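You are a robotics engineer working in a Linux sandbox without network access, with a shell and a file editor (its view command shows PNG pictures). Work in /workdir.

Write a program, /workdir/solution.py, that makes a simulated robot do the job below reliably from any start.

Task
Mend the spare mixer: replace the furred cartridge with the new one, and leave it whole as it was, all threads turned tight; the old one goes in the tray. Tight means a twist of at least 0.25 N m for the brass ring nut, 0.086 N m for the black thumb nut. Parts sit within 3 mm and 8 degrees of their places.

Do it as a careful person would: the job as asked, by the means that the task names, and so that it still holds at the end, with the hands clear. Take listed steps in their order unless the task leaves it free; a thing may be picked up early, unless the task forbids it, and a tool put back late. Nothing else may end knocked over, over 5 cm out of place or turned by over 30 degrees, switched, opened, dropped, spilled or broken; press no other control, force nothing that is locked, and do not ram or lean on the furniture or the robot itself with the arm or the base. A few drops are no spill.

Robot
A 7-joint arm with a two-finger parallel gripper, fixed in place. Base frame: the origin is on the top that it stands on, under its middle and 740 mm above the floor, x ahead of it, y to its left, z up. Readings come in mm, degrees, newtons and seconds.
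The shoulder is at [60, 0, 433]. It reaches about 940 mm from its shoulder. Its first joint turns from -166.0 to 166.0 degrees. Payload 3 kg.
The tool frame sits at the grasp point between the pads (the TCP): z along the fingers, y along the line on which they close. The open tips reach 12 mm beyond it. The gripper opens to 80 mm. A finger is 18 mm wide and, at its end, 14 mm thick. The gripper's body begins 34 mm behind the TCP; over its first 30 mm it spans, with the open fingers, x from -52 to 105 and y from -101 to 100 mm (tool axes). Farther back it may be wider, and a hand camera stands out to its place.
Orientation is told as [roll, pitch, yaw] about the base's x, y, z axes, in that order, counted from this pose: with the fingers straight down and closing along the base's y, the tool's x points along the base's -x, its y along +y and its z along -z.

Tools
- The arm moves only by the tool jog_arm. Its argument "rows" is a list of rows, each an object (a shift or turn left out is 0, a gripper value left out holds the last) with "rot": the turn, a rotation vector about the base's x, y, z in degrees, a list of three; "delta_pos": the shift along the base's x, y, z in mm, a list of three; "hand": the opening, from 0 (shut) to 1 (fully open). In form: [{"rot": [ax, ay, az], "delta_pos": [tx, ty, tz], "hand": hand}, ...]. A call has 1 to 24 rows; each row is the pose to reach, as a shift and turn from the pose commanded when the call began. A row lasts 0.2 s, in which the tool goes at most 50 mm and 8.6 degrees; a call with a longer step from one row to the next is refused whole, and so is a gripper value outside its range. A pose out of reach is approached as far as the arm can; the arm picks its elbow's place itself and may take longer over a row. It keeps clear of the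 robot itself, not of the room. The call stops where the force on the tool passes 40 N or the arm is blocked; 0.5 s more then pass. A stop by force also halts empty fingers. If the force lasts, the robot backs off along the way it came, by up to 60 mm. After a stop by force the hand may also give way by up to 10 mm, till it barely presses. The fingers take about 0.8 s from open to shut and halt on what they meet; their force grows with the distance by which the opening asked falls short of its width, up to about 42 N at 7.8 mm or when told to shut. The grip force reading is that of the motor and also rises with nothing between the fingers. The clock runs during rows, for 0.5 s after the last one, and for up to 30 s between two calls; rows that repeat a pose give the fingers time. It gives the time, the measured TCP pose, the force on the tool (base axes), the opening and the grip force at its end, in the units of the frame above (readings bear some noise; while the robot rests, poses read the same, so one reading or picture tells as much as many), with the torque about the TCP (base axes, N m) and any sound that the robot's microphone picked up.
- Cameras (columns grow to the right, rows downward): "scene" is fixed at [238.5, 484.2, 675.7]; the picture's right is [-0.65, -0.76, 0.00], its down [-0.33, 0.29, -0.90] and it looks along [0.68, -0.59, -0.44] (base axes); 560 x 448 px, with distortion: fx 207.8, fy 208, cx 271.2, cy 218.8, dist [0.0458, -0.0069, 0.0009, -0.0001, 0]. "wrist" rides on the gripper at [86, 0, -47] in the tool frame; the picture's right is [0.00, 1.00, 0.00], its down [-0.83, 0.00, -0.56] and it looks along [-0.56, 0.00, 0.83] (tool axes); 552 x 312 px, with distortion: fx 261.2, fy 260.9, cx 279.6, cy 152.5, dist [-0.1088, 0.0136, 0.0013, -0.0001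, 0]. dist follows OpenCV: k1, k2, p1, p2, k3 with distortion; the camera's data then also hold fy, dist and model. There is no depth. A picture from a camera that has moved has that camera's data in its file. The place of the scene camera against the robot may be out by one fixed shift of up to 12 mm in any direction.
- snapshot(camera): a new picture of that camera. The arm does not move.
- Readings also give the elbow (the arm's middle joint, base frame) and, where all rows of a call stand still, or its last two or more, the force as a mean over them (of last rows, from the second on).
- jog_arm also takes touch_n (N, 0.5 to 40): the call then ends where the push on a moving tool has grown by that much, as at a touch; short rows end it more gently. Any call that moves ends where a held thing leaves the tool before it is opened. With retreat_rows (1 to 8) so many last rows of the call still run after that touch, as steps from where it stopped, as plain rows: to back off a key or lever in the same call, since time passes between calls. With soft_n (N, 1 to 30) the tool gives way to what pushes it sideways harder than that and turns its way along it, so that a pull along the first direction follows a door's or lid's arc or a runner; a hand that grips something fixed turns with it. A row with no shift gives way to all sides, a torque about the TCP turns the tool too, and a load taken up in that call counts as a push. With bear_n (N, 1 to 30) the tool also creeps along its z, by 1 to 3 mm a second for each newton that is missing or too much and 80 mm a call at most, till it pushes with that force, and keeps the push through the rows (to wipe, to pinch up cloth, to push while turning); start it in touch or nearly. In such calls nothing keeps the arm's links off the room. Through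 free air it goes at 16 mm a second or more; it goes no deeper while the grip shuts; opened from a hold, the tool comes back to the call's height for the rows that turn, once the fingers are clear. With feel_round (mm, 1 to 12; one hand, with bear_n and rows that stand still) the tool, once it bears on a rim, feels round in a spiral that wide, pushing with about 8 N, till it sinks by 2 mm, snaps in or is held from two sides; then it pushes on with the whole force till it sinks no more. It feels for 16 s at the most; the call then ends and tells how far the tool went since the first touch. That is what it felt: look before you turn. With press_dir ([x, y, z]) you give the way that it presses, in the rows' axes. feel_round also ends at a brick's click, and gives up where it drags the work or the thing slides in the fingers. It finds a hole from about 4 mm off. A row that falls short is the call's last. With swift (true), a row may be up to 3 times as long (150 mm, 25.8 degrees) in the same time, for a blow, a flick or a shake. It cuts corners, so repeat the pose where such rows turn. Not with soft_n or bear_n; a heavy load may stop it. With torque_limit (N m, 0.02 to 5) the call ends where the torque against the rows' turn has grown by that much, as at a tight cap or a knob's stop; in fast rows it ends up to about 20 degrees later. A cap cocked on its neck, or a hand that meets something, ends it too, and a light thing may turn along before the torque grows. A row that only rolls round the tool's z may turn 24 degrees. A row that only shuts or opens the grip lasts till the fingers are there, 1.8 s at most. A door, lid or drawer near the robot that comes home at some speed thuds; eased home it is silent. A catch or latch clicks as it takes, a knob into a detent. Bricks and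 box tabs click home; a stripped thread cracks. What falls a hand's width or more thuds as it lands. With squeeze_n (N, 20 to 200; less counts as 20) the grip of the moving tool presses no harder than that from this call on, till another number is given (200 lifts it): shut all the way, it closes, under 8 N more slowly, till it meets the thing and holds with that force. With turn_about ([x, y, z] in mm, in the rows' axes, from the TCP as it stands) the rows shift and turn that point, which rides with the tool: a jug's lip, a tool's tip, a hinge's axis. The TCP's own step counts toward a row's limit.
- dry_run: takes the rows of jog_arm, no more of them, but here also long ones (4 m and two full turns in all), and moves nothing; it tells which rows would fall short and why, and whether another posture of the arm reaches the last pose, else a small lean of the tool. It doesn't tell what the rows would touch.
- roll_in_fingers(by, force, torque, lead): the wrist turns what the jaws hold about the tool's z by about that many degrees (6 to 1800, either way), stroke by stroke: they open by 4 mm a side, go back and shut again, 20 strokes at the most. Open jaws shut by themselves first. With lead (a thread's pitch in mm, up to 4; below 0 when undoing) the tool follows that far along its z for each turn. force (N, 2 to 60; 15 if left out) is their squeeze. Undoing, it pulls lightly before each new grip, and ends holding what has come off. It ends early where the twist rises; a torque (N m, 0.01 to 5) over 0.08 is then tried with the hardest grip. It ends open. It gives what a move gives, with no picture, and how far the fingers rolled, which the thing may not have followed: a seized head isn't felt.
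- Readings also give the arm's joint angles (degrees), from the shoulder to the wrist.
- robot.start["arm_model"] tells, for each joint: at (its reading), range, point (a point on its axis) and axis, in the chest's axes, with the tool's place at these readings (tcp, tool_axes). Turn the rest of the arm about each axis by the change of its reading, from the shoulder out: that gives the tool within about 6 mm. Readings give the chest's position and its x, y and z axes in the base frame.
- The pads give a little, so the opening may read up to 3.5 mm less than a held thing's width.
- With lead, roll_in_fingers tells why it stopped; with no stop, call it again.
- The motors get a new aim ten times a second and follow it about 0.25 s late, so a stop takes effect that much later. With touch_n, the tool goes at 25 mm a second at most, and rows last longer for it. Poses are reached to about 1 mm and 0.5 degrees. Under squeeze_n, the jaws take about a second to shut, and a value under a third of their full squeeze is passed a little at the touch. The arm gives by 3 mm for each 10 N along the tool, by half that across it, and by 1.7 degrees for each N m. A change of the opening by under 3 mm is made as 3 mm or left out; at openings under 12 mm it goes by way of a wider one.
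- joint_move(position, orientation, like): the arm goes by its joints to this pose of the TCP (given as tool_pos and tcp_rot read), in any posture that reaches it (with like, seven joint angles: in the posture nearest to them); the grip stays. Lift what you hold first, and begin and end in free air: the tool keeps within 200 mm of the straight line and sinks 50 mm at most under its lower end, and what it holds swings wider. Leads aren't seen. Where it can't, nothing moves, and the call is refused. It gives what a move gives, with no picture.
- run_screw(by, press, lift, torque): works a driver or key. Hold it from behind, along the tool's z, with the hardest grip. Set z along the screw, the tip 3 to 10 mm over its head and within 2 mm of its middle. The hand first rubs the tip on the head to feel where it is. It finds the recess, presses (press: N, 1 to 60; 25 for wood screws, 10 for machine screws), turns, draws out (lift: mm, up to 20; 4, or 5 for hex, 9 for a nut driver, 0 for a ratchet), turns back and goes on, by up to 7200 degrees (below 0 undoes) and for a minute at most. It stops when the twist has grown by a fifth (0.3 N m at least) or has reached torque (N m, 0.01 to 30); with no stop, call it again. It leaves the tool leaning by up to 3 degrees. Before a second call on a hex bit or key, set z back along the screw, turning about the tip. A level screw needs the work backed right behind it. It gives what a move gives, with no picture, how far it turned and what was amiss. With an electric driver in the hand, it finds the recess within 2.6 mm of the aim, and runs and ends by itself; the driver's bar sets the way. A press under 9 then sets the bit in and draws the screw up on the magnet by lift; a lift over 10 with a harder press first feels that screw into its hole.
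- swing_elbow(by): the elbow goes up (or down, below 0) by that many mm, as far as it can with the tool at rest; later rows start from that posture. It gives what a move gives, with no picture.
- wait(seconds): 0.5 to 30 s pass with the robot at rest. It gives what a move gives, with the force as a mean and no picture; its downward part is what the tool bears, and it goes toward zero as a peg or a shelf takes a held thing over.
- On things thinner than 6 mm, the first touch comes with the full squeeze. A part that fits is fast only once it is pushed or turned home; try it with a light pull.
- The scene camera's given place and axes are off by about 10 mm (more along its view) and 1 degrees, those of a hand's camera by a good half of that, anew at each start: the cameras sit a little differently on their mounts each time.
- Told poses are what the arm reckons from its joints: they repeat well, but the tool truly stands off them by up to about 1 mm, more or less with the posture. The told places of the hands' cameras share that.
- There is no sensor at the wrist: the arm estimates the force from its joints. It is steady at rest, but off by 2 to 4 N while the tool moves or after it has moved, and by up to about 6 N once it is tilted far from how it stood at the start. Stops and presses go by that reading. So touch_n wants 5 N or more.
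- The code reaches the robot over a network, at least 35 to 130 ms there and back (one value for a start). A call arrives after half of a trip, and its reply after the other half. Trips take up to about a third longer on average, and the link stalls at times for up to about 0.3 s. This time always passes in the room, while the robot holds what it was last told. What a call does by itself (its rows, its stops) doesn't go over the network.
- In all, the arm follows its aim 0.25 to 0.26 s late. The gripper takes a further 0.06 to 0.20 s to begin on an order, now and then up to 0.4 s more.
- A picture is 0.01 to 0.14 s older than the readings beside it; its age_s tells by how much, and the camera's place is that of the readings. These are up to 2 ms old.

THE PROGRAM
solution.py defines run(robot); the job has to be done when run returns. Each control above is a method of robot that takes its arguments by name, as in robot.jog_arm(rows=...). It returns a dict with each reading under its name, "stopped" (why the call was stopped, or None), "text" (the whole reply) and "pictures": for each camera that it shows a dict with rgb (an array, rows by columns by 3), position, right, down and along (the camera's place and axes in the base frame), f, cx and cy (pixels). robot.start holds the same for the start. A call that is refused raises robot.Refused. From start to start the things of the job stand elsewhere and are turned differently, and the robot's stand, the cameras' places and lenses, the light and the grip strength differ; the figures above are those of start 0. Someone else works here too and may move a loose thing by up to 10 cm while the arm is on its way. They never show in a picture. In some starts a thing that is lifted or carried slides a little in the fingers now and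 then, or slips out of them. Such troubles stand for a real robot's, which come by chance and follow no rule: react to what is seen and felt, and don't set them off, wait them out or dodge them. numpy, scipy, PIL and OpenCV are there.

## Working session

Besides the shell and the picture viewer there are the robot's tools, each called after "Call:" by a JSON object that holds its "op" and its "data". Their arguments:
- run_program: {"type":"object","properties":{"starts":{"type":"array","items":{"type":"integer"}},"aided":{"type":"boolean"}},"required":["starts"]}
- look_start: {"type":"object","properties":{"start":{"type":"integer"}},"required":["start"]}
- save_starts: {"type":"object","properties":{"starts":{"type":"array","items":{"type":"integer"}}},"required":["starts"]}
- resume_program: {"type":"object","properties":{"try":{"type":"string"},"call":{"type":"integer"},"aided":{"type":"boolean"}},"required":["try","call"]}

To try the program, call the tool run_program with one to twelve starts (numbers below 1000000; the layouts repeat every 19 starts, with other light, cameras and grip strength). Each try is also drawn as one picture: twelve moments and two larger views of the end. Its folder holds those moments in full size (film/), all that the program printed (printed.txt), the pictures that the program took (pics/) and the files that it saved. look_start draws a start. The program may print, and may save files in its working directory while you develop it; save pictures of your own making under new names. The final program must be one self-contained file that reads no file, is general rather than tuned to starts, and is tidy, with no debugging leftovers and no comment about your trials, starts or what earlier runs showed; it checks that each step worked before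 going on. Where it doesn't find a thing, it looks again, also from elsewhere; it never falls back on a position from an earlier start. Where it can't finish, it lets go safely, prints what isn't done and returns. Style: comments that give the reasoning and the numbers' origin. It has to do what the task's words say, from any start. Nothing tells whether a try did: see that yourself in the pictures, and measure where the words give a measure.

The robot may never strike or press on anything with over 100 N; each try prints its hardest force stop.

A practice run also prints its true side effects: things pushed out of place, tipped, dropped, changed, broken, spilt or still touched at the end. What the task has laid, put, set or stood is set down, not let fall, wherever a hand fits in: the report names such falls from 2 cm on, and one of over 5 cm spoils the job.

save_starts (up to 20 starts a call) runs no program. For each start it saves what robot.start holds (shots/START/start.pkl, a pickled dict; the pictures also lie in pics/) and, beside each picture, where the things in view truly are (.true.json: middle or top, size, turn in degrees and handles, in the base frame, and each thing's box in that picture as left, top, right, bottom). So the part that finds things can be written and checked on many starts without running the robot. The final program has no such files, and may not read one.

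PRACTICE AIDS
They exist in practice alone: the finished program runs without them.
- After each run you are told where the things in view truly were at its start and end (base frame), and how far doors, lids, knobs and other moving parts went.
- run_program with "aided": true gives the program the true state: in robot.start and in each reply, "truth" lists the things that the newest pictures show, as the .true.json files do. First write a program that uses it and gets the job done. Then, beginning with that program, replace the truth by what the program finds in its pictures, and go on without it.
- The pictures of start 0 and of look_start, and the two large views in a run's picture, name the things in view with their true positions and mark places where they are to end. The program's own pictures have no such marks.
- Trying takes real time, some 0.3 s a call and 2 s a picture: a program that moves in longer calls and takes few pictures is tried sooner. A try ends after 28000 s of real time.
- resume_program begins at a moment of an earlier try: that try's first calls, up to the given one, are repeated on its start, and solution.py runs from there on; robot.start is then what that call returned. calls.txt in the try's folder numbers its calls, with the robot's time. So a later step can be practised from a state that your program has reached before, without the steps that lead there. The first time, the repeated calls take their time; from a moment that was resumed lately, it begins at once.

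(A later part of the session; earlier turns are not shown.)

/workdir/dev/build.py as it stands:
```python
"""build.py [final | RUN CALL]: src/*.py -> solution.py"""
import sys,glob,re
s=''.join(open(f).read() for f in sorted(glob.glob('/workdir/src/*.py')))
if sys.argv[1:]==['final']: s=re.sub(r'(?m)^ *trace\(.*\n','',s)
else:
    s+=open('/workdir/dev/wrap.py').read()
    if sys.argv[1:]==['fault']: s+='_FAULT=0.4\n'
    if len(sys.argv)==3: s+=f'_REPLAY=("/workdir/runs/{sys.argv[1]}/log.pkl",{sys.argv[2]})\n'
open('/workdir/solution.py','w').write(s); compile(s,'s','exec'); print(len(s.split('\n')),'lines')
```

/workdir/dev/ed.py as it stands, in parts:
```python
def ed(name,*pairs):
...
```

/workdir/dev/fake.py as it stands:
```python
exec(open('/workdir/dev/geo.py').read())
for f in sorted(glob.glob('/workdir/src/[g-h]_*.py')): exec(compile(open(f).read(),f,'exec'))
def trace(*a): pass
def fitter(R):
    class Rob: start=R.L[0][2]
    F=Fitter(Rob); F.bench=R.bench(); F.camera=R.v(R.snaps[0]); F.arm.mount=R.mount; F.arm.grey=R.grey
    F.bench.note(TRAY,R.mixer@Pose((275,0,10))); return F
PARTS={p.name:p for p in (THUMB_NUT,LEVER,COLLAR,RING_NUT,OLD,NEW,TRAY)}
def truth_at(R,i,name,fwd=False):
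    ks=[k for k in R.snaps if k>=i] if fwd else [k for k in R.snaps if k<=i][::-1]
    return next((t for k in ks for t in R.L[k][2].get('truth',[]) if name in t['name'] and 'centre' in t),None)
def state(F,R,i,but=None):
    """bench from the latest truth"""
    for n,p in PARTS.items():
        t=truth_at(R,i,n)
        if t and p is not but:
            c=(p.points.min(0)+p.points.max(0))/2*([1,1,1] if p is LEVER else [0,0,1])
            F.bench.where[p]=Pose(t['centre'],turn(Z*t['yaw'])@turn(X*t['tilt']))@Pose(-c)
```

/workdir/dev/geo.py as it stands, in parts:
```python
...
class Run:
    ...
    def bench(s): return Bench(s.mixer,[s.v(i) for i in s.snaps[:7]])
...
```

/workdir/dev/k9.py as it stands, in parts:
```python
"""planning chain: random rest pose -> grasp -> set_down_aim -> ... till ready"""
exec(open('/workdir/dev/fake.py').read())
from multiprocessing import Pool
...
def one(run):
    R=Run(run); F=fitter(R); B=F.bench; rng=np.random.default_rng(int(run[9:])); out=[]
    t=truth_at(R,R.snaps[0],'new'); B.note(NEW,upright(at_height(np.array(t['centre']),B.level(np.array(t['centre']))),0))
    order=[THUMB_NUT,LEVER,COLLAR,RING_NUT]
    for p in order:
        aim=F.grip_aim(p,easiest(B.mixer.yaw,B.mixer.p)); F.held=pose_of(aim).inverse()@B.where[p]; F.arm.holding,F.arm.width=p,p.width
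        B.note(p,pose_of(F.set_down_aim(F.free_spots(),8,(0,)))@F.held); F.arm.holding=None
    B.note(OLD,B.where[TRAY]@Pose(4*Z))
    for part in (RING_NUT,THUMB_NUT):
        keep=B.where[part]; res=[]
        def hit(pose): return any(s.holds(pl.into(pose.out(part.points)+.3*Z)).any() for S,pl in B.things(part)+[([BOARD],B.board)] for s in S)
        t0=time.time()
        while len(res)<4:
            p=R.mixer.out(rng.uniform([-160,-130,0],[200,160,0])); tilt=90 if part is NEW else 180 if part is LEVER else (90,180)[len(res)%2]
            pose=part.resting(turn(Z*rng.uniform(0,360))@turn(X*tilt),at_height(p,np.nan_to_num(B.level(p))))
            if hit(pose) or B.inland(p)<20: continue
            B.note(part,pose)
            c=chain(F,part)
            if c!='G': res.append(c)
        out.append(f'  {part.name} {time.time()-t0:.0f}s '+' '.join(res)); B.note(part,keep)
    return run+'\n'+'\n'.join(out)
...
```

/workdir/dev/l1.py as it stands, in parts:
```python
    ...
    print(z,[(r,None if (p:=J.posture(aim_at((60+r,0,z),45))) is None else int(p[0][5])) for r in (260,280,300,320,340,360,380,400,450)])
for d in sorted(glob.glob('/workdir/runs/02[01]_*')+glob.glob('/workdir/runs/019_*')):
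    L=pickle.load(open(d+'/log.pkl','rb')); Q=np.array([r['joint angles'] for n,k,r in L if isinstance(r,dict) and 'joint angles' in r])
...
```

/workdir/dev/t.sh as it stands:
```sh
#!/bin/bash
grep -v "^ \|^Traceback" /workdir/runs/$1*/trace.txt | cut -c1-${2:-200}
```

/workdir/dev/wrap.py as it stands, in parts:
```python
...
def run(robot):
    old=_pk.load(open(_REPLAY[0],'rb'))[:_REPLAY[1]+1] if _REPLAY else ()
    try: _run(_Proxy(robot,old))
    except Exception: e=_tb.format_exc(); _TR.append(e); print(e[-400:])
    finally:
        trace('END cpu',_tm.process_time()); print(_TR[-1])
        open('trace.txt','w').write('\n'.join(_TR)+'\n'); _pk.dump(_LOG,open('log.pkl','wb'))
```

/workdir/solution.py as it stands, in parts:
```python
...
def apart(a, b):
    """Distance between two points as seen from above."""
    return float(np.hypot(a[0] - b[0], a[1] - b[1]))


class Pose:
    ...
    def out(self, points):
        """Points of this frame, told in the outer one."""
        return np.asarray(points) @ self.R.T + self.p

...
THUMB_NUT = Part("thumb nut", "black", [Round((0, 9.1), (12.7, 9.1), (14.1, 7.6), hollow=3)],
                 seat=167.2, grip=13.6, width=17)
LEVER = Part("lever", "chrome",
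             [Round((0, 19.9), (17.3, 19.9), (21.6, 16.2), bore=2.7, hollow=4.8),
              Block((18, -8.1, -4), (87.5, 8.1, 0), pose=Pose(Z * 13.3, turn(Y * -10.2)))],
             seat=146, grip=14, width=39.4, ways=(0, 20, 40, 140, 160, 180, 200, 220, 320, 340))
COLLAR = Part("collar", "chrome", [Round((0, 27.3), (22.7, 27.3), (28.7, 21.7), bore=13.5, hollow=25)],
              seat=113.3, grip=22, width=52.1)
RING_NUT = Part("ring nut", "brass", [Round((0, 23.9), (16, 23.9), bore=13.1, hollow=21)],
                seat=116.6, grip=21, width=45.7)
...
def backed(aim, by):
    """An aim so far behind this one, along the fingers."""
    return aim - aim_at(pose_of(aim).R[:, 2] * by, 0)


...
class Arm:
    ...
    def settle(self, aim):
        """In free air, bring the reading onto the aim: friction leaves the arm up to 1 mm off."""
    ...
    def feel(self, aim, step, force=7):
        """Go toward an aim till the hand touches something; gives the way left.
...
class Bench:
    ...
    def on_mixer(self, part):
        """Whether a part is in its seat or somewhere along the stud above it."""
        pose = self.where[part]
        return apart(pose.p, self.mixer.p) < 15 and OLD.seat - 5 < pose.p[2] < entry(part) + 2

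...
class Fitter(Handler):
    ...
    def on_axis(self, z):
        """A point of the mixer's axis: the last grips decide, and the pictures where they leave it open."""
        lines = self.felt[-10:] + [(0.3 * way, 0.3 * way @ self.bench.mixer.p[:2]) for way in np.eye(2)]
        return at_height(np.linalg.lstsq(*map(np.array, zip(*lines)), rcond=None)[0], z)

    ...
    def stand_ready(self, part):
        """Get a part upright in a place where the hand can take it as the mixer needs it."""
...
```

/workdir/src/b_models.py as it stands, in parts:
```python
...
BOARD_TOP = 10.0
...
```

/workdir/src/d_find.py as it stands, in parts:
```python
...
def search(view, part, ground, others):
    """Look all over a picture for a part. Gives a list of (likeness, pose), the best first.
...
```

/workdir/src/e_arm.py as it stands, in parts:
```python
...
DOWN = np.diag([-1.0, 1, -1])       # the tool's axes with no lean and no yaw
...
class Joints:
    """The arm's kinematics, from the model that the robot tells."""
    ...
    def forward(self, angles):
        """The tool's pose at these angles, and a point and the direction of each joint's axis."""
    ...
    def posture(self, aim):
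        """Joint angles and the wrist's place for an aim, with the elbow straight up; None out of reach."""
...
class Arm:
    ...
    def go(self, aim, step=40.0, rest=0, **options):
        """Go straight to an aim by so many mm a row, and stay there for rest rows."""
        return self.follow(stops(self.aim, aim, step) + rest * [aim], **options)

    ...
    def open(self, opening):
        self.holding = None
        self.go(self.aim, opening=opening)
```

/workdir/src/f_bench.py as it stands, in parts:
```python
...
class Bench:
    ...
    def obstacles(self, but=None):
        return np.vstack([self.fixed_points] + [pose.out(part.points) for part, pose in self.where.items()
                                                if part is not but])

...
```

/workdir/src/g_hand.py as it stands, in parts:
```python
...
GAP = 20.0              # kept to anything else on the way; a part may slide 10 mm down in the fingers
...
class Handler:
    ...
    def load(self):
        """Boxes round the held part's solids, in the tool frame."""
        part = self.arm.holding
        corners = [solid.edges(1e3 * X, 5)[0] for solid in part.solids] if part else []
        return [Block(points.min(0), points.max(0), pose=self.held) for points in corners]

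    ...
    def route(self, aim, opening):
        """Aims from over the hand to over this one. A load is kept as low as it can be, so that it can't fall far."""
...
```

View /workdir/v/b.png

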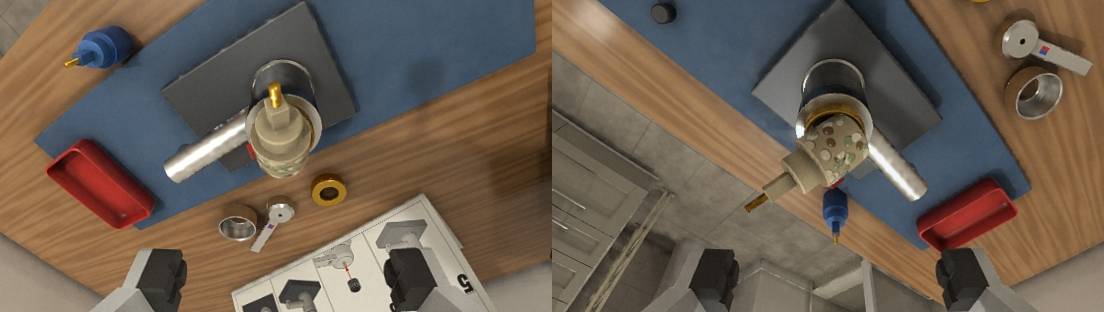

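```bash
cd /workdir && cat > /tmp/e2.py <<'E'
import sys; sys.path.insert(0,'/workdir/dev'); from ed import ed
ed('h','''    def take(self, part):
        """Get a part into the fingers, wherever it is."""
        pose = self.bench.where[part]
        if self.bench.on_mixer(part) and pose.tilt < 20 and apart(pose.out(Z * part.grip), self.on_axis(0)) < 6:
''','''    def in_line(self, part):
        """Whether a part sits on the mixer so that it can be drawn off along the axis."""
        pose = self.bench.where[part]
        return self.bench.on_mixer(part) and pose.tilt < 20 and apart(pose.out(Z * part.grip), self.on_axis(0)) < 6

    def take(self, part):
        """Get a part into the fingers, wherever it is."""
        if self.in_line(part):
''','''        if not self.bench.on_mixer(part):
            self.stand_ready(part)
        tray''','''        if not self.in_line(part):
            self.stand_ready(part)
        tray''',
'''            steepest = 80 if part in (LEVER, COLLAR, RING_NUT) else 25      # those can hang on the stud's tip''',
'''            steepest = 25 if part is THUMB_NUT else 80      # the others can hang on the stud or lie in the neck''')
E
python /tmp/e2.py; python dev/build.py final; cat >> solution.py <<'E'

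def run(robot):
    class A(Arm):
        def __init__(s,r): s.robot=r; s.reply=r.start; s.aim=s.at; s.holding=None; s.heard=''; s.barred=[]
        def note(s,r): s.reply=r; print(r['time_s'],r['tool_pos'],r['tcp_rot'],r['contact_force'],r['stopped'],np.round(r['joint angles']).tolist())
    arm=A(robot); arm.note(robot.start)
    aim=np.array([489.3,215.7,27.3,4.89,-17.3,15.8])
    arm.settle(backed(aim,30)); print('feel')
    print(arm.feel(aim,4,8)); robot.snapshot(camera='wrist'); robot.snapshot(camera='scene')
    print(arm.feel(aim,4,8)); robot.snapshot(camera='wrist')
E
```

```text
1982 lines
```

Call:
{"op": "resume_program", "data": {"try": "036_start163", "call": 366, "aided": true}}

```text
start 163: the program ran to its end; ended at 687 s after 9 calls; force stops 0; side effects: none; picture: runs/039_start163/film.png
truly, at the start (base frame, mm): new cartridge middle [510.0, 317.0, 50.0], turned 62.0 degrees; chrome tap lever middle [349.0, 292.0, 161.0], turned 45.0 degrees; chrome collar middle [325.0, 269.0, 127.0], turned 45.0 degrees; black thumb nut middle [325.0, 269.0, 174.0], turned 45.0 degrees; tray top [520.0, 463.0, 14.0], turned 45.0 degrees; tap leaflet middle [60.0, 449.0, 133.0], turned 44.0 degrees
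truly, at the end (base frame, mm): chrome collar middle [490.0, 216.0, 27.0], turned 105.0 degrees; furred cartridge middle [522.0, 463.0, 54.0], turned 45.0 degrees; tray top [520.0, 463.0, 14.0], turned 45.0 degrees; spare mixer middle [348.0, 291.0, 67.0], turned 45.0 degrees; tap parts board middle [347.0, 290.0, 5.0], turned 45.0 degrees; tray middle [520.0, 463.0, 24.0], turned 45.0 degrees
679.3 [480.0, 212.7, 55.7] [0.1, -18.0, 16.0] [0.7, 1.9, 1.3] None [24.0, 42.0, 9.0, 141.0, 27.0, -23.0, -13.0]
680.3 [481.2, 213.7, 55.6] [0.1, -18.0, 15.5] [-0.2, 0.2, 0.6] None [25.0, 42.0, 9.0, 141.0, 28.0, -23.0, -12.0]
681.3 [480.5, 213.3, 55.9] [0.1, -18.0, 15.5] [0.1, 0.4, 0.3] None [25.0, 42.0, 9.0, 141.0, 28.0, -23.0, -12.0]
feel
682.7 [485.8, 216.1, 49.5] [0.1, -18.4, 15.7] [-0.2, 0.5, 1.2] stopped in row 5: the arm was blocked (forearm on something outside); the commanded pose is now the measured one [25.0, 44.0, 9.0, 140.0, 27.0, -23.0, -12.0]
683.7 [488.3, 217.8, 50.1] [0.3, -18.9, 15.8] [-0.1, 0.7, 0.5] stopped in row 2: the arm was blocked (forearm on something outside); the commanded pose is now the measured one [24.0, 44.0, 9.0, 139.0, 27.0, -24.0, -12.0]
22.918333272731683
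684.9 [489.5, 219.1, 50.5] [0.4, -19.2, 15.8] [0.3, 1.4, 0.8] stopped in row 3: the arm was blocked (forearm on something outside); the commanded pose is now the measured one [24.0, 44.0, 9.0, 139.0, 26.0, -24.0, -12.0]
686.7 [494.6, 220.8, 62.3] [0.6, -19.5, 15.9] [-0.3, -0.2, -0.4] stopped in row 3: the arm was blocked (forearm on something outside); the commanded pose is now the measured one [24.0, 42.0, 9.0, 140.0, 27.0, -23.0, -12.0]
35.764507545889686
```

```bash
cd /workdir && cat > dev/w1.py <<'E'
"""forearm bulge against the stud in all logs"""
exec(open('/workdir/dev/fake.py').read())
import re
J=Joints(pickle.load(open('/workdir/shots/0/start.pkl','rb')))
t,p,a=J.forward(np.array([25.0, 44.0, 9.0, 140.0, 27.0, -23.0, -12.0])); print(t.p,p[5],a[5],a[4])
d=np.array([326,269,175])-p[5]; print('stud in wrist frame: along6',d@a[5],'along5',d@a[4],'perp',d@np.cross(a[4],a[5]))
for f in sorted(glob.glob('/workdir/runs/0[123]*/log.pkl')):
    if f<'/workdir/runs/019': continue
    L=pickle.load(open(f,'rb')); m=re.search(r'survey \[(\S+) (\S+)',open(f.replace('log.pkl','trace.txt')).read())
    if not m: continue
    s=np.array([float(m[1]),float(m[2]),175]); best=(1e9,)
    for i,(n,k,r) in enumerate(L):
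        if isinstance(r,dict) and 'joint angles' in r:
            if r.get('stopped') and 'blocked' in r['stopped']: print('   ',f[14:-8],i,r['stopped'][:90])
            t,p,a=J.forward(np.array(r['joint angles'])); best=min(best,(round(np.linalg.norm(p[5]+70*a[5]-s)),i))
    if best[0]<85: print(f[14:-8],best)
E
python dev/w1.py
```

```text
[477.01257302 218.73013063  45.35926956] [333.94212994 195.69102476 217.43616932] [-0.07833097  0.99461253  0.06816249] [-0.11085187  0.05923661 -0.99207949]
stud in wrist frame: along6 70.64358530758865 along5 47.32302861281161 perp 2.8638344236863706
    020_start76 105 stopped in row 5: the arm was blocked; the commanded pose is now the measured one
    024_start111 265 stopped in row 17: the arm was blocked; the commanded pose is now the measured one
    024_start111 268 stopped in row 3: the arm was blocked; the commanded pose is now the measured one
028_start145 (66, 304)
```

```bash
cd /workdir && dev/t.sh 036_start158 260 | grep -v -E "felt|pull|press|sight|ground" | grep -B8 -A6 "stopped on its way"; echo; grep -h "!! .*stopped" runs/02[4-9]*/trace.txt runs/03*/trace.txt | grep -v "roll_in" | sed 's/ft_torque: \[[^]]*\]//' | cut -c1-220 | head -30
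```

```text
506 1018s confirm mixer 0.60 1 [-0.06 0.52 -0.00] -0.62
507 1018s seated collar 0.83 (1 1) [0.56 0.33 -0.03] 0.63 -0.01
507 1018s pick lever [341.6 311.6 25.8 15.0 18.7 141.2] 39.40
510 1026s confirm lever 0.60 1 [0.28 -0.06 0.00] 0.00
512 1027s confirm lever 0.75 1 [0.73 0.29 0.00] 0.00
518 1036s grip lever 39.70 [-0.32 0.32 0.52 -0.23 -0.07 -0.36]
519 1037s put lever [338.1 253.1 31.2 -39.1 -37.3 133.7] 42.23
520 1044s !! jog_arm ft_torque: [0.24, -0.18, 0.01] | the forearm leant on something, up to 14 N | stopped in row 15: the arm was blocked; the commanded pose is now the measured one
527 1065s SETBACK the hand was stopped on its way
528 1065s hold lever 0.56 2.39 free 0.60 [-0.12 -0.13 -1.12] 1.49 False
528 1065s put lever [478.6 340.6 20.0 -13.4 50.3 14.9] 49.72
531 1075s hold lever 0.47 4.94 free 0.68 [-0.16 -0.82 2.41] 2.30 False
532 1082s down lever [0.45 0.10 0.74 -0.03 -0.11 0.22] 1.60 [487.0 342.1 22.9]
539 1091s examine lever [0.77] [470.0 340.4 24.1] 169.04 140.20
543 1108s examine lever [0.76 0.82] [470.3 340.4 23.5] 167.87 141.06

479 934s !! joint_move  | stopped: the force on the tool passed its limit at 40 N (the readings are from after the stop); the commanded pose is now the measured one
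422 760s !! jog_arm  | stopped in row 4: the held thing left the tool; the commanded pose is now the measured one
268 495s !! jog_arm  | the wrist leant on something, up to 12 N | stopped in row 3: the arm was blocked; the commanded pose is now the measured one
138 406s !! jog_arm  | stopped in row 22: the force on the tool passed its limit at 40 N (the readings are from after the stop); the commanded pose is now the measured one
416 792s !! joint_move  | stopped: the force on the tool passed its limit at 64 N (the readings are from after the stop); the commanded pose is now the measured one
146 259s !! jog_arm  | stopped in row 8: the held thing left the tool; the commanded pose is now the measured one
223 398s !! jog_arm  | stopped in row 8: the held thing left the tool; the commanded pose is now the measured one
246 439s !! jog_arm  | stopped in row 5: the held thing left the tool; the commanded pose is now the measured one
314 547s !! jog_arm  | heard: snap | stopped in row 3: the force on the tool passed its limit at 40 N (the readings are from after the stop); the commanded pose is now the measured one
367 620s !! jog_arm  | heard: thud | stopped in row 16: the held thing left the tool; the commanded pose is now the measured one
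237 414s !! jog_arm  | stopped in row 4: the held thing left the tool; the commanded pose is now the measured one
174 335s !! jog_arm  | heard: thud | stopped in row 24: the held thing left the tool; the commanded pose is now the measured one
115 226s !! jog_arm  | stopped in row 5: the force on the tool passed its limit at 48 N (the readings are from after the stop); the commanded pose is now the measured one | INJECTED: left the tool
236 459s !! jog_arm  | the forearm leant on something, up to 12 N | stopped in row 4: the arm was blocked; the commanded pose is now the measured one
338 602s !! jog_arm  | stopped in row 19: the held thing left the tool; the commanded pose is now the measured one
479 858s !! jog_arm  | heard: thud | stopped in row 7: the held thing left the tool; the commanded pose is now the measured one
115 226s !! jog_arm  | stopped in row 5: the force on the tool passed its limit at 48 N (the readings are from after the stop); the commanded pose is now the measured one | INJECTED: left the tool
396 718s !! jog_arm  | stopped in row 5: the held thing left the tool; the commanded pose is now the measured one
431 813s !! jog_arm  | stopped in row 7: the held thing left the tool; the commanded pose is now the measured one
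76 181s !! jog_arm  | the wrist leant on something, up to 16 N | stopped in row 2: the arm was blocked (hand on something outside); the commanded pose is now the measured one
301 618s !! jog_arm  | stopped in row 5: the held thing left the tool; the commanded pose is now the measured one
520 1044s !! jog_arm  | the forearm leant on something, up to 14 N | stopped in row 15: the arm was blocked; the commanded pose is now the measured one
403 776s !! jog_arm  | stopped in row 1: the force on the tool passed its limit at 40 N (the readings are from after the stop); the commanded pose is now the measured one
596 1143s !! jog_arm  | stopped in row 5: the held thing left the tool; the commanded pose is now the measured one
```

```bash
cd /workdir && cat > /tmp/e3.py <<'E'
import sys; sys.path.insert(0,'/workdir/dev'); from ed import ed
ed('e','''        """Joint angles and the wrist's place for an aim, with the elbow straight up; None out of reach."""''',
'''        """The joint angles for an aim, with the elbow straight up; None out of reach."""''',
'''return (angles, points[5]) if inside.all()''','''return angles.tolist() if inside.all()''',
'''    def awkward(self, aim):''','''    def wrist(self, angles):
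        """The middles of balls of radius WRIST round the wrist and the forearm, which bulges out along joint 6."""
        _, points, axes = self.forward(angles)
        return points[5] + np.array([(0, 0), (0, 55), (-100, 70), (-200, 20)]) @ axes[4:6]

    def awkward(self, aim):''',
'''        angles, _ = self.posture(aim)''','''        angles = self.posture(aim)''',
'''                self.note(self.robot.joint_move(position=goal.p.tolist(), orientation=orientation.tolist(),
                                                like=posture[0].tolist()))''',
'''                self.note(self.robot.joint_move(position=goal.p.tolist(), orientation=attitude.tolist(), like=posture))''',
'''        orientation = Rotation.from_matrix(goal.R @ DOWN)''','''        attitude = Rotation.from_matrix(goal.R @ DOWN)''',
'''forward((angles + posture[0]) / 2)''','''forward(np.add(angles, posture) / 2)''',
'''WIDE = 80.0                         # the full opening
''','''WIDE = 80.0                         # the full opening
WRIST = 65.0                        # its radius, from pictures of the arm
''')
ed('g',('''    def reaches(self, aim):''','''    def route(self'''),'''    def wrist_room(self, aim):
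        """The least gap round the wrist and the forearm at an aim; nan out of reach."""
        if not (posture := self.arm.joints.posture(aim)):
            return np.nan
        balls = self.arm.joints.wrist(posture)
        return min(cdist(balls, self.bench.obstacles()).min(), balls[:, 2].min() - BOARD_TOP - GAP) - WRIST

    def reaches(self, aim):
        """Whether the arm gets there with its wrist well clear."""
        return (not any(apart(aim, bar) < 40 and abs(aim[5] - bar[5]) < 45 for bar in self.arm.barred)
                and all(self.wrist_room(stop) > GAP for stop in (aim, backed(aim, 55))))

''','''                stop[2] = max(floor, stop[2] - np.clip(room - GAP, 5, 50))
''','''                stop[2] = max(floor, stop[2] - np.clip(room - GAP, 5, 50))
            while self.wrist_room(stop) < GAP:
                stop[2] += 10
''')
E
cat dev/ed.py; python /tmp/e3.py; grep -n -A12 "def wrist_room" src/g_hand.py; grep -n "posture" src/*.py
```

```text
def ed(name,*pairs):
    import glob
    p=glob.glob(f'/workdir/src/{name}_*.py')[0]; s=open(p).read()
    for a,b in zip(pairs[::2],pairs[1::2]):
        if isinstance(a,tuple):
            i=s.index(a[0]); j=s.index(a[1],i+1) if a[1] else len(s); s=s[:i]+b+s[j:]
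        else:
            assert s.count(a)==1,(s.count(a),a); s=s.replace(a,b)
    open(p,'w').write(s)
223:    def wrist_room(self, aim):
224-        """The least gap round the wrist and the forearm at an aim; nan out of reach."""
225-        if not (posture := self.arm.joints.posture(aim)):
226-            return np.nan
227-        balls = self.arm.joints.wrist(posture)
228-        return min(cdist(balls, self.bench.obstacles()).min(), balls[:, 2].min() - BOARD_TOP - GAP) - WRIST
229-
230-    def reaches(self, aim):
231-        """Whether the arm gets there with its wrist well clear."""
232-        return (not any(apart(aim, bar) < 40 and abs(aim[5] - bar[5]) < 45 for bar in self.arm.barred)
233-                and all(self.wrist_room(stop) > GAP for stop in (aim, backed(aim, 55))))
234-
235-    def route(self, aim, opening):
src/e_arm.py:73:    def posture(self, aim):
src/e_arm.py:97:        angles = self.posture(aim)
src/e_arm.py:192:        """Go to an aim by the joints, and so into the arm's usual posture, if that can be done."""
src/e_arm.py:193:        posture, goal = self.joints.posture(aim), pose_of(aim)
src/e_arm.py:196:            if posture:
src/e_arm.py:197:                self.note(self.robot.joint_move(position=goal.p.tolist(), orientation=attitude.tolist(), like=posture))
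src/e_arm.py:205:        angles, posture, aim = self.reply["joint angles"], self.joints.posture(self.aim), self.aim
src/e_arm.py:206:        if abs(angles[2]) > 15 and posture:
src/e_arm.py:207:            stray = np.linalg.norm(self.joints.forward(np.add(angles, posture) / 2)[0].p - aim[:3])
src/e_arm.py:214:        """Get back into the usual posture. The hand swings wide in that, so it first rises well above the leaflet.
src/g_hand.py:225:        if not (posture := self.arm.joints.posture(aim)):
src/g_hand.py:227:        balls = self.arm.joints.wrist(posture)
```

```bash
cd /workdir && cat > /tmp/e4.py <<'E'
import sys; sys.path.insert(0,'/workdir/dev'); from ed import ed
ed('b','''    elif 60 < pose.tilt < 120:      # by its ends
        yield pose.out(part.middle), yaws + 90''','''    elif 60 < pose.tilt < 120:      # by its ends, above its hollow
        yield pose.out(part.middle) + Z * (part.radius - 5), yaws + 90''')
ed('e','''        self.go(self.aim, rest=1, opening=0)
        self.width = self.opening
        if abs(self.width - width) > 4.5:
''','''        before = self.opening
        self.go(self.aim, rest=1, opening=0)
        self.width = self.opening
        if abs(self.width - width) > 4.5:
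            self.open(before)
''')
E
python /tmp/e4.py; sed -i 's/for part in (RING_NUT,THUMB_NUT):/for part in (NEW,RING_NUT,COLLAR):/' dev/k9.py; export OMP_NUM_THREADS=1 OPENBLAS_NUM_THREADS=1 && time timeout 570 python dev/k9.py 025_start126 027_start129 027_start130 027_start133 027_start135 027_start137 024_start115 027_start140 2>&1 | cut -c1-260
```

```text
025_start126
  new cartridge 17s 0>. 18>. 90>15>. 0>.
  ring nut 27s 90>. 98>38>. 7>. 95>25>.
  collar 25s 48>18>. 90>28>. 90>18>. 90>7>.
027_start129
  new cartridge 17s 36>. 30>. 27>. 6>.
  ring nut 26s 4>. 94>22>. 32>. 97>11>.
  collar 17s 14>. 103>45>28>. 90>. 103>21>.
027_start130
  new cartridge 24s 31>. 90>12>. 30>. 0>.
  ring nut 26s 39>. 95>25>. 39>. 98>52>11>.
  collar 14s 25>. 103>28>. 90>. 111>25>.
027_start133
  new cartridge 37s 12>. 9>. 6>. 27>.
  ring nut 58s 90>11>. 94>38>. 31>. 95>35>.
  collar 25s 25>. 111>32>. 90>. 90>25>.
027_start135
  new cartridge 16s 18>. 90>0>. 6>. 9>.
  ring nut 31s 27>. 98>25>. 90>. 94>25>.
  collar 42s 25>. 97>21>. 51>32>. 91>22>.
027_start137
  new cartridge 25s 43>. 0>. 9>. 90>12>.
  ring nut 51s 90>35>. 105>29>. 35>. 91>31>.
  collar 51s 5>. 99>32>. 90>22>. 97>22>.
024_start115
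  new cartridge 21s 21>. 0>. 0>. 6>.
  ring nut 17s 32>. 111>35>. 90>. 111>29>.
  collar 20s 90>. 100>25>. 51>32>. 93>29>.
027_start140
  new cartridge 21s 50>0>. 9>. 0>. 0>.
  ring nut 24s 30>. 90>25>. 29>. 102>25>.
  collar 24s 35>. 93>22>. 90>. 100>22>.
real	6m1.655s
user	11m24.975s
sys	0m1.226s
```

```bash
cd /workdir; python dev/build.py final && python dev/lint.py; python dev/build.py fault; rm -rf old/src_040; cp -r src old/src_040; cat dev/build.py
```

```text
1995 lines
unused def run
unused local edges eye
undefined set()
2072 lines
"""build.py [final | RUN CALL]: src/*.py -> solution.py"""
import sys,glob,re
s=''.join(open(f).read() for f in sorted(glob.glob('/workdir/src/*.py')))
if sys.argv[1:]==['final']: s=re.sub(r'(?m)^ *trace\(.*\n','',s)
else:
    s+=open('/workdir/dev/wrap.py').read()
    if sys.argv[1:]==['fault']: s+='_FAULT=0.4\n'
    if len(sys.argv)==3: s+=f'_REPLAY=("/workdir/runs/{sys.argv[1]}/log.pkl",{sys.argv[2]})\n'
open('/workdir/solution.py','w').write(s); compile(s,'s','exec'); print(len(s.split('\n')),'lines')
```

Call:
{"op": "run_program", "data": {"starts": [154,155,163,164,1000,1001,1002,1003,1004,1005,1006,1008], "aided": true}}

```text
start 154: the program ran to its end; ended at 1300 s after 703 calls; force stops 0; side effects: none; picture: runs/040_start154/film.png
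truly, at the start (base frame, mm): new cartridge middle [361.0, 598.0, 40.0], turned 49.0 degrees; chrome tap lever middle [240.0, 503.0, 161.0], turned 90.0 degrees; chrome collar middle [240.0, 470.0, 127.0], turned 90.0 degrees; black thumb nut middle [240.0, 470.0, 174.0], turned 90.0 degrees; tray top [240.0, 745.0, 14.0], turned 90.0 degrees; tap leaflet middle [-146.0, 555.0, 133.0], turned 103.0 degrees
truly, at the end (base frame, mm): chrome tap lever middle [240.0, 504.0, 161.0], turned 90.0 degrees; chrome collar middle [240.0, 470.0, 127.0], turned -21.0 degrees; black thumb nut middle [240.0, 470.0, 174.0], turned -144.0 degrees; furred cartridge middle [241.0, 746.0, 54.0], turned 90.0 degrees; tray top [240.0, 745.0, 14.0], turned 90.0 degrees; spare mixer middle [240.0, 502.0, 67.0], turned 90.0 degrees; tap parts board middle [240.0, 500.0, 5.0], turned 90.0 degrees; tray middle [240.0, 745.0, 24.0], turned 90.0 degrees
Setback: the lever has slipped out of the fingers.
Setback: the collar has slipped out of the fingers.
Setback: the furred cartridge has slipped out of the fingers.
Setback: the ring nut has slipped out of the fingers.
Setback: the thumb nut has slipped out of the fingers.
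The mixer is mended.
703 1300s END cpu 222.77

start 155: the program ran to its end; ended at 1112 s after 557 calls; force stops 0; side effects: none; picture: runs/040_start155/film.png
truly, at the start (base frame, mm): new cartridge middle [426.0, 528.0, 40.0], turned 115.0 degrees; chrome tap lever middle [290.0, 403.0, 161.0], turned 90.0 degrees; chrome collar middle [290.0, 370.0, 127.0], turned 90.0 degrees; black thumb nut middle [290.0, 370.0, 174.0], turned 90.0 degrees; tray top [290.0, 645.0, 14.0], turned 90.0 degrees; tap leaflet middle [-61.0, 491.0, 133.0], turned 80.0 degrees
truly, at the end (base frame, mm): chrome tap lever middle [291.0, 404.0, 161.0], turned 90.0 degrees; chrome collar middle [290.0, 370.0, 127.0], turned 93.0 degrees; black thumb nut middle [290.0, 370.0, 174.0], turned 102.0 degrees; furred cartridge middle [292.0, 645.0, 54.0], turned 90.0 degrees; tray top [290.0, 645.0, 14.0], turned 90.0 degrees; spare mixer middle [290.0, 401.0, 67.0], turned 90.0 degrees; tap parts board middle [290.0, 400.0, 5.0], turned 90.0 degrees; tray middle [290.0, 645.0, 24.0], turned 90.0 degrees; tap leaflet middle [-61.0, 491.0, 133.0], turned 80.0 degrees
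Setback: the lever has slipped out of the fingers.
Setback: the lever isn't where it was.
Setback: the ring nut has slipped out of the fingers.
Setback: the thumb nut has slipped out of the fingers.
The mixer is mended.
557 1112s END cpu 180.10

start 163: the program ran to its end; ended at 837 s after 492 calls; force stops 0; side effects: none; picture: runs/040_start163/film.png
truly, at the start (base frame, mm): new cartridge middle [510.0, 317.0, 50.0], turned 62.0 degrees; chrome tap lever middle [349.0, 292.0, 161.0], turned 45.0 degrees; chrome collar middle [325.0, 269.0, 127.0], turned 45.0 degrees; black thumb nut middle [325.0, 269.0, 174.0], turned 45.0 degrees; tray top [520.0, 463.0, 14.0], turned 45.0 degrees; tap leaflet middle [60.0, 449.0, 133.0], turned 44.0 degrees
truly, at the end (base frame, mm): chrome tap lever middle [350.0, 292.0, 161.0], turned 45.0 degrees; chrome collar middle [326.0, 268.0, 127.0], turned 50.0 degrees; black thumb nut middle [326.0, 268.0, 174.0], turned -11.0 degrees; furred cartridge middle [521.0, 462.0, 54.0], turned 45.0 degrees; tray top [520.0, 463.0, 14.0], turned 45.0 degrees; spare mixer middle [348.0, 291.0, 67.0], turned 45.0 degrees; tap parts board middle [347.0, 290.0, 5.0], turned 45.0 degrees; tap leaflet middle [60.0, 449.0, 133.0], turned 44.0 degrees; tray middle [520.0, 463.0, 24.0], turned 45.0 degrees
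Setback: the thumb nut has slipped out of the fingers.
Setback: the ring nut has slipped out of the fingers.
The mixer is mended.
492 837s END cpu 66.44

start 164: the program ran to its end; ended at 1294 s after 701 calls; force stops 0; side effects: none; picture: runs/040_start164/film.png
truly, at the start (base frame, mm): new cartridge middle [439.0, 595.0, 16.0], turned 86.0 degrees; chrome tap lever middle [290.0, 453.0, 161.0], turned 90.0 degrees; chrome collar middle [290.0, 420.0, 127.0], turned 90.0 degrees; tray top [310.0, 694.0, 14.0], turned -23.0 degrees
truly, at the end (base frame, mm): chrome tap lever middle [290.0, 454.0, 161.0], turned 91.0 degrees; chrome collar middle [290.0, 420.0, 127.0], turned -72.0 degrees; black thumb nut middle [290.0, 420.0, 174.0], turned 33.0 degrees; furred cartridge middle [309.0, 697.0, 54.0], turned 91.0 degrees; tray top [310.0, 694.0, 14.0], turned -23.0 degrees; spare mixer middle [290.0, 451.0, 67.0], turned 90.0 degrees; tap parts board middle [290.0, 450.0, 5.0], turned 90.0 degrees; tray middle [310.0, 694.0, 24.0], turned -23.0 degrees
Setback: the thumb nut has slipped out of the fingers.
Setback: the collar has slipped out of the fingers.
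Setback: the ring nut has slipped out of the fingers.
Setback: the lever has slipped out of the fingers.
The mixer is mended.
701 1294s END cpu 217.99

start 1000: the program ran to its end; ended at 1705 s after 938 calls; force stops 0; side effects: none; picture: runs/040_start1000/film.png
truly, at the start (base frame, mm): new cartridge middle [439.0, 595.0, 16.0], turned 86.0 degrees; chrome tap lever middle [290.0, 453.0, 161.0], turned 90.0 degrees; chrome collar middle [290.0, 420.0, 127.0], turned 90.0 degrees; black thumb nut middle [290.0, 420.0, 174.0], turned 90.0 degrees; tray top [310.0, 694.0, 14.0], turned -23.0 degrees; spare mixer middle [290.0, 451.0, 67.0], turned 90.0 degrees; tap parts board middle [290.0, 450.0, 5.0], turned 90.0 degrees
truly, at the end (base frame, mm): chrome tap lever middle [291.0, 454.0, 161.0], turned 90.0 degrees; chrome collar middle [291.0, 420.0, 127.0], turned -152.0 degrees; black thumb nut middle [291.0, 420.0, 174.0], turned 55.0 degrees; furred cartridge middle [310.0, 698.0, 54.0], turned 91.0 degrees; tray top [310.0, 694.0, 14.0], turned -23.0 degrees; spare mixer middle [291.0, 452.0, 67.0], turned 90.0 degrees; tap parts board middle [290.0, 450.0, 5.0], turned 90.0 degrees; tray middle [310.0, 694.0, 24.0], turned -23.0 degrees
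Setback: the new cartridge has slipped out of the fingers.
Setback: the lever has slipped out of the fingers.
Setback: the ring nut has slipped out of the fingers.
Setback: the furred cartridge has slipped out of the fingers.
Setback: the new cartridge isn't where it was.
Setback: the collar has slipped out of the fingers.
Setback: the thumb nut has slipped out of the fingers.
The mixer is mended.
938 1704s END cpu 315.97

start 1001: the program ran to its end; ended at 937 s after 536 calls; force stops 0; side effects: none; picture: runs/040_start1001/film.png
truly, at the start (base frame, mm): new cartridge middle [571.0, 394.0, 40.0], turned -156.0 degrees; chrome tap lever middle [349.0, 363.0, 161.0], turned 45.0 degrees; chrome collar middle [325.0, 339.0, 127.0], turned 45.0 degrees; black thumb nut middle [325.0, 339.0, 174.0], turned 45.0 degrees; tray top [520.0, 534.0, 14.0], turned 45.0 degrees; spare mixer middle [347.0, 362.0, 67.0], turned 45.0 degrees; tap parts board middle [346.0, 361.0, 5.0], turned 45.0 degrees; tap leaflet middle [193.0, 702.0, 133.0], turned 62.0 degrees; tray middle [520.0, 534.0, 24.0], turned 45.0 degrees
truly, at the end (base frame, mm): chrome tap lever middle [350.0, 363.0, 161.0], turned 44.0 degrees; chrome collar middle [325.0, 339.0, 127.0], turned 53.0 degrees; black thumb nut middle [325.0, 339.0, 174.0], turned 105.0 degrees; furred cartridge middle [521.0, 537.0, 54.0], turned 45.0 degrees; tray top [520.0, 534.0, 14.0], turned 45.0 degrees; spare mixer middle [348.0, 361.0, 67.0], turned 45.0 degrees; tap parts board middle [347.0, 361.0, 5.0], turned 45.0 degrees; tray middle [520.0, 534.0, 24.0], turned 45.0 degrees
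Setback: the thumb nut has slipped out of the fingers.
Setback: the ring nut has slipped out of the fingers.
Setback: the new cartridge has slipped out of the fingers.
Setback: the collar has slipped out of the fingers.
Setback: the collar has slipped out of the fingers.
The mixer is mended.
536 937s END cpu 112.78

start 1002: the program ran to its end; ended at 2144 s after 990 calls; force stops 2, the hardest at 54 N; side effects: none; picture: runs/040_start1002/film.png
truly, at the start (base frame, mm): new cartridge middle [681.0, 216.0, 50.0], turned 105.0 degrees; chrome tap lever middle [526.0, 186.0, 161.0], turned 45.0 degrees; chrome collar middle [502.0, 163.0, 127.0], turned 45.0 degrees; black thumb nut middle [502.0, 163.0, 174.0], turned 45.0 degrees; tray top [697.0, 357.0, 14.0], turned 45.0 degrees; spare mixer middle [524.0, 185.0, 67.0], turned 45.0 degrees; tap parts board middle [523.0, 184.0, 5.0], turned 45.0 degrees; tray middle [697.0, 357.0, 24.0], turned 45.0 degrees; tap leaflet middle [238.0, 439.0, 133.0], turned 59.0 degrees
truly, at the end (base frame, mm): chrome tap lever middle [526.0, 187.0, 161.0], turned 45.0 degrees; chrome collar middle [502.0, 163.0, 127.0], turned 90.0 degrees; black thumb nut middle [502.0, 163.0, 174.0], turned -15.0 degrees; furred cartridge middle [697.0, 358.0, 54.0], turned 45.0 degrees; tray top [697.0, 357.0, 14.0], turned 45.0 degrees; spare mixer middle [525.0, 185.0, 67.0], turned 45.0 degrees; tap parts board middle [523.0, 184.0, 5.0], turned 45.0 degrees; tray middle [697.0, 357.0, 24.0], turned 45.0 degrees; tap leaflet middle [238.0, 439.0, 133.0], turned 59.0 degrees
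Setback: the thumb nut has slipped out of the fingers.
Setback: the lever has slipped out of the fingers.
Setback: the lever has shifted in the fingers.
Setback: the new cartridge has slipped out of the fingers.
Setback: the collar has slipped out of the fingers.
Setback: the lever has slipped out of the fingers.
Setback: the lever has slipped out of the fingers.
Setback: the fingers missed the lever.
Setback: the lever has slipped out of the fingers.
The mixer is mended.
990 2144s END cpu 662.55

start 1003: the program ran to its end; ended at 1288 s after 691 calls; force stops 0; side effects: none; picture: runs/040_start1003/film.png
truly, at the start (base frame, mm): new cartridge middle [678.0, 136.0, 50.0], turned -9.0 degrees; chrome tap lever middle [526.0, 116.0, 161.0], turned 45.0 degrees; chrome collar middle [502.0, 92.0, 127.0], turned 45.0 degrees; black thumb nut middle [502.0, 92.0, 174.0], turned 45.0 degrees; tray top [696.0, 287.0, 14.0], turned 45.0 degrees
truly, at the end (base frame, mm): chrome tap lever middle [527.0, 116.0, 161.0], turned 45.0 degrees; chrome collar middle [502.0, 92.0, 127.0], turned -126.0 degrees; black thumb nut middle [502.0, 92.0, 174.0], turned -152.0 degrees; furred cartridge middle [696.0, 288.0, 54.0], turned 45.0 degrees; tray top [697.0, 286.0, 14.0], turned 45.0 degrees; spare mixer middle [525.0, 114.0, 67.0], turned 45.0 degrees; tap parts board middle [523.0, 113.0, 5.0], turned 45.0 degrees; tray middle [697.0, 286.0, 24.0], turned 45.0 degrees; tap leaflet middle [287.0, 372.0, 133.0], turned 21.0 degrees
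Setback: the collar has slipped out of the fingers.
Setback: the new cartridge has slipped out of the fingers.
Setback: the ring nut has slipped out of the fingers.
Setback: the fingers missed the ring nut.
Setback: the ring nut has slipped out of the fingers.
Setback: the collar has slipped out of the fingers.
Setback: the thumb nut has slipped out of the fingers.
The mixer is mended.
691 1288s END cpu 206.17

start 1004: the program ran to its end; ended at 1273 s after 635 calls; force stops 0; side effects: none; picture: runs/040_start1004/film.png
truly, at the start (base frame, mm): new cartridge middle [233.0, 566.0, 50.0], turned 84.0 degrees; chrome tap lever middle [240.0, 403.0, 161.0], turned 90.0 degrees; chrome collar middle [240.0, 370.0, 127.0], turned 90.0 degrees; black thumb nut middle [240.0, 370.0, 174.0], turned 90.0 degrees; tray top [240.0, 645.0, 14.0], turned 90.0 degrees; tap leaflet middle [-95.0, 455.0, 133.0], turned 72.0 degrees; spare mixer middle [240.0, 401.0, 67.0], turned 90.0 degrees; tap parts board middle [240.0, 400.0, 5.0], turned 90.0 degrees
truly, at the end (base frame, mm): chrome tap lever middle [241.0, 405.0, 161.0], turned 89.0 degrees; chrome collar middle [240.0, 370.0, 127.0], turned 91.0 degrees; black thumb nut middle [240.0, 370.0, 174.0], turned 47.0 degrees; furred cartridge middle [239.0, 645.0, 54.0], turned 90.0 degrees; tray top [241.0, 645.0, 14.0], turned 90.0 degrees; spare mixer middle [240.0, 402.0, 67.0], turned 90.0 degrees; tap parts board middle [240.0, 400.0, 5.0], turned 90.0 degrees; tray middle [241.0, 645.0, 24.0], turned 90.0 degrees; tap leaflet middle [-95.0, 455.0, 133.0], turned 72.0 degrees
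Setback: the lever has slipped out of the fingers.
Setback: the ring nut has slipped out of the fingers.
Setback: the furred cartridge has slipped out of the fingers.
Setback: the thumb nut has slipped out of the fingers.
The mixer is mended.
635 1273s END cpu 231.28

start 1005: the program ran to its end; ended at 953 s after 558 calls; force stops 0; side effects: none; picture: runs/040_start1005/film.png
truly, at the start (base frame, mm): new cartridge middle [359.0, 694.0, 40.0], turned 148.0 degrees; chrome tap lever middle [240.0, 503.0, 161.0], turned 90.0 degrees; chrome collar middle [240.0, 470.0, 127.0], turned 90.0 degrees; black thumb nut middle [240.0, 470.0, 174.0], turned 90.0 degrees; tray top [240.0, 745.0, 14.0], turned 90.0 degrees; spare mixer middle [240.0, 501.0, 67.0], turned 90.0 degrees; tap parts board middle [240.0, 500.0, 5.0], turned 90.0 degrees
truly, at the end (base frame, mm): chrome tap lever middle [241.0, 504.0, 161.0], turned 90.0 degrees; chrome collar middle [241.0, 470.0, 127.0], turned 123.0 degrees; black thumb nut middle [241.0, 470.0, 174.0], turned 40.0 degrees; furred cartridge middle [239.0, 746.0, 54.0], turned 91.0 degrees; tray top [240.0, 745.0, 14.0], turned 90.0 degrees; spare mixer middle [241.0, 501.0, 67.0], turned 90.0 degrees; tap parts board middle [240.0, 500.0, 5.0], turned 90.0 degrees; tap leaflet middle [-44.0, 538.0, 133.0], turned 98.0 degrees; tray middle [240.0, 745.0, 24.0], turned 90.0 degrees
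Setback: the collar has slipped out of the fingers.
Setback: the ring nut has slipped out of the fingers.
Setback: the furred cartridge has slipped out of the fingers.
Setback: the new cartridge has slipped out of the fingers.
Setback: the thumb nut has slipped out of the fingers.
The mixer is mended.
558 953s END cpu 86.01

start 1006: the program ran to its end; ended at 1231 s after 643 calls; force stops 0; side effects: none; picture: runs/040_start1006/film.png
truly, at the start (base frame, mm): new cartridge middle [413.0, 645.0, 40.0], turned 180.0 degrees; chrome tap lever middle [290.0, 503.0, 161.0], turned 90.0 degrees; chrome collar middle [290.0, 470.0, 127.0], turned 90.0 degrees; black thumb nut middle [290.0, 470.0, 174.0], turned 90.0 degrees; tray top [290.0, 745.0, 14.0], turned 90.0 degrees; tap leaflet middle [-105.0, 528.0, 133.0], turned 109.0 degrees
truly, at the end (base frame, mm): chrome tap lever middle [290.0, 504.0, 161.0], turned 91.0 degrees; chrome collar middle [291.0, 470.0, 127.0], turned 139.0 degrees; black thumb nut middle [291.0, 470.0, 174.0], turned -125.0 degrees; furred cartridge middle [291.0, 746.0, 54.0], turned 90.0 degrees; tray top [290.0, 745.0, 14.0], turned 90.0 degrees; spare mixer middle [291.0, 501.0, 67.0], turned 90.0 degrees; tap parts board middle [290.0, 500.0, 5.0], turned 90.0 degrees; tray middle [290.0, 745.0, 24.0], turned 90.0 degrees
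Setback: the thumb nut has slipped out of the fingers.
Setback: the collar has slipped out of the fingers.
Setback: the furred cartridge has slipped out of the fingers.
Setback: the furred cartridge has slipped out of the fingers.
Setback: the furred cartridge isn't where it was.
Setback: the new cartridge has slipped out of the fingers.
Setback: the new cartridge has shifted in the fingers.
Setback: the collar isn't where it was.
Setback: the lever has slipped out of the fingers.
The mixer is mended.
643 1231s END cpu 229.23

start 1008: the program ran to its end; ended at 992 s after 545 calls; force stops 0; side effects: none; picture: runs/040_start1008/film.png
truly, at the start (base frame, mm): new cartridge middle [441.0, 551.0, 17.0], turned 97.0 degrees; chrome tap lever middle [290.0, 453.0, 161.0], turned 90.0 degrees; chrome collar middle [290.0, 420.0, 127.0], turned 90.0 degrees; black thumb nut middle [290.0, 420.0, 174.0], turned 90.0 degrees; tray top [290.0, 695.0, 14.0], turned 90.0 degrees; tap leaflet middle [9.0, 550.0, 133.0], turned 89.0 degrees
truly, at the end (base frame, mm): chrome tap lever middle [290.0, 454.0, 161.0], turned 90.0 degrees; chrome collar middle [290.0, 420.0, 127.0], turned 90.0 degrees; black thumb nut middle [290.0, 420.0, 174.0], turned -179.0 degrees; furred cartridge middle [291.0, 696.0, 54.0], turned 90.0 degrees; tray top [290.0, 695.0, 14.0], turned 90.0 degrees; spare mixer middle [290.0, 451.0, 67.0], turned 90.0 degrees; tap parts board middle [290.0, 450.0, 5.0], turned 90.0 degrees; tap leaflet middle [9.0, 550.0, 133.0], turned 89.0 degrees; tray middle [290.0, 695.0, 24.0], turned 90.0 degrees
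Setback: the new cartridge has slipped out of the fingers.
Setback: the lever has slipped out of the fingers.
Setback: the lever isn't where it was.
Setback: the collar has slipped out of the fingers.
The mixer is mended.
545 992s END cpu 150.89
```

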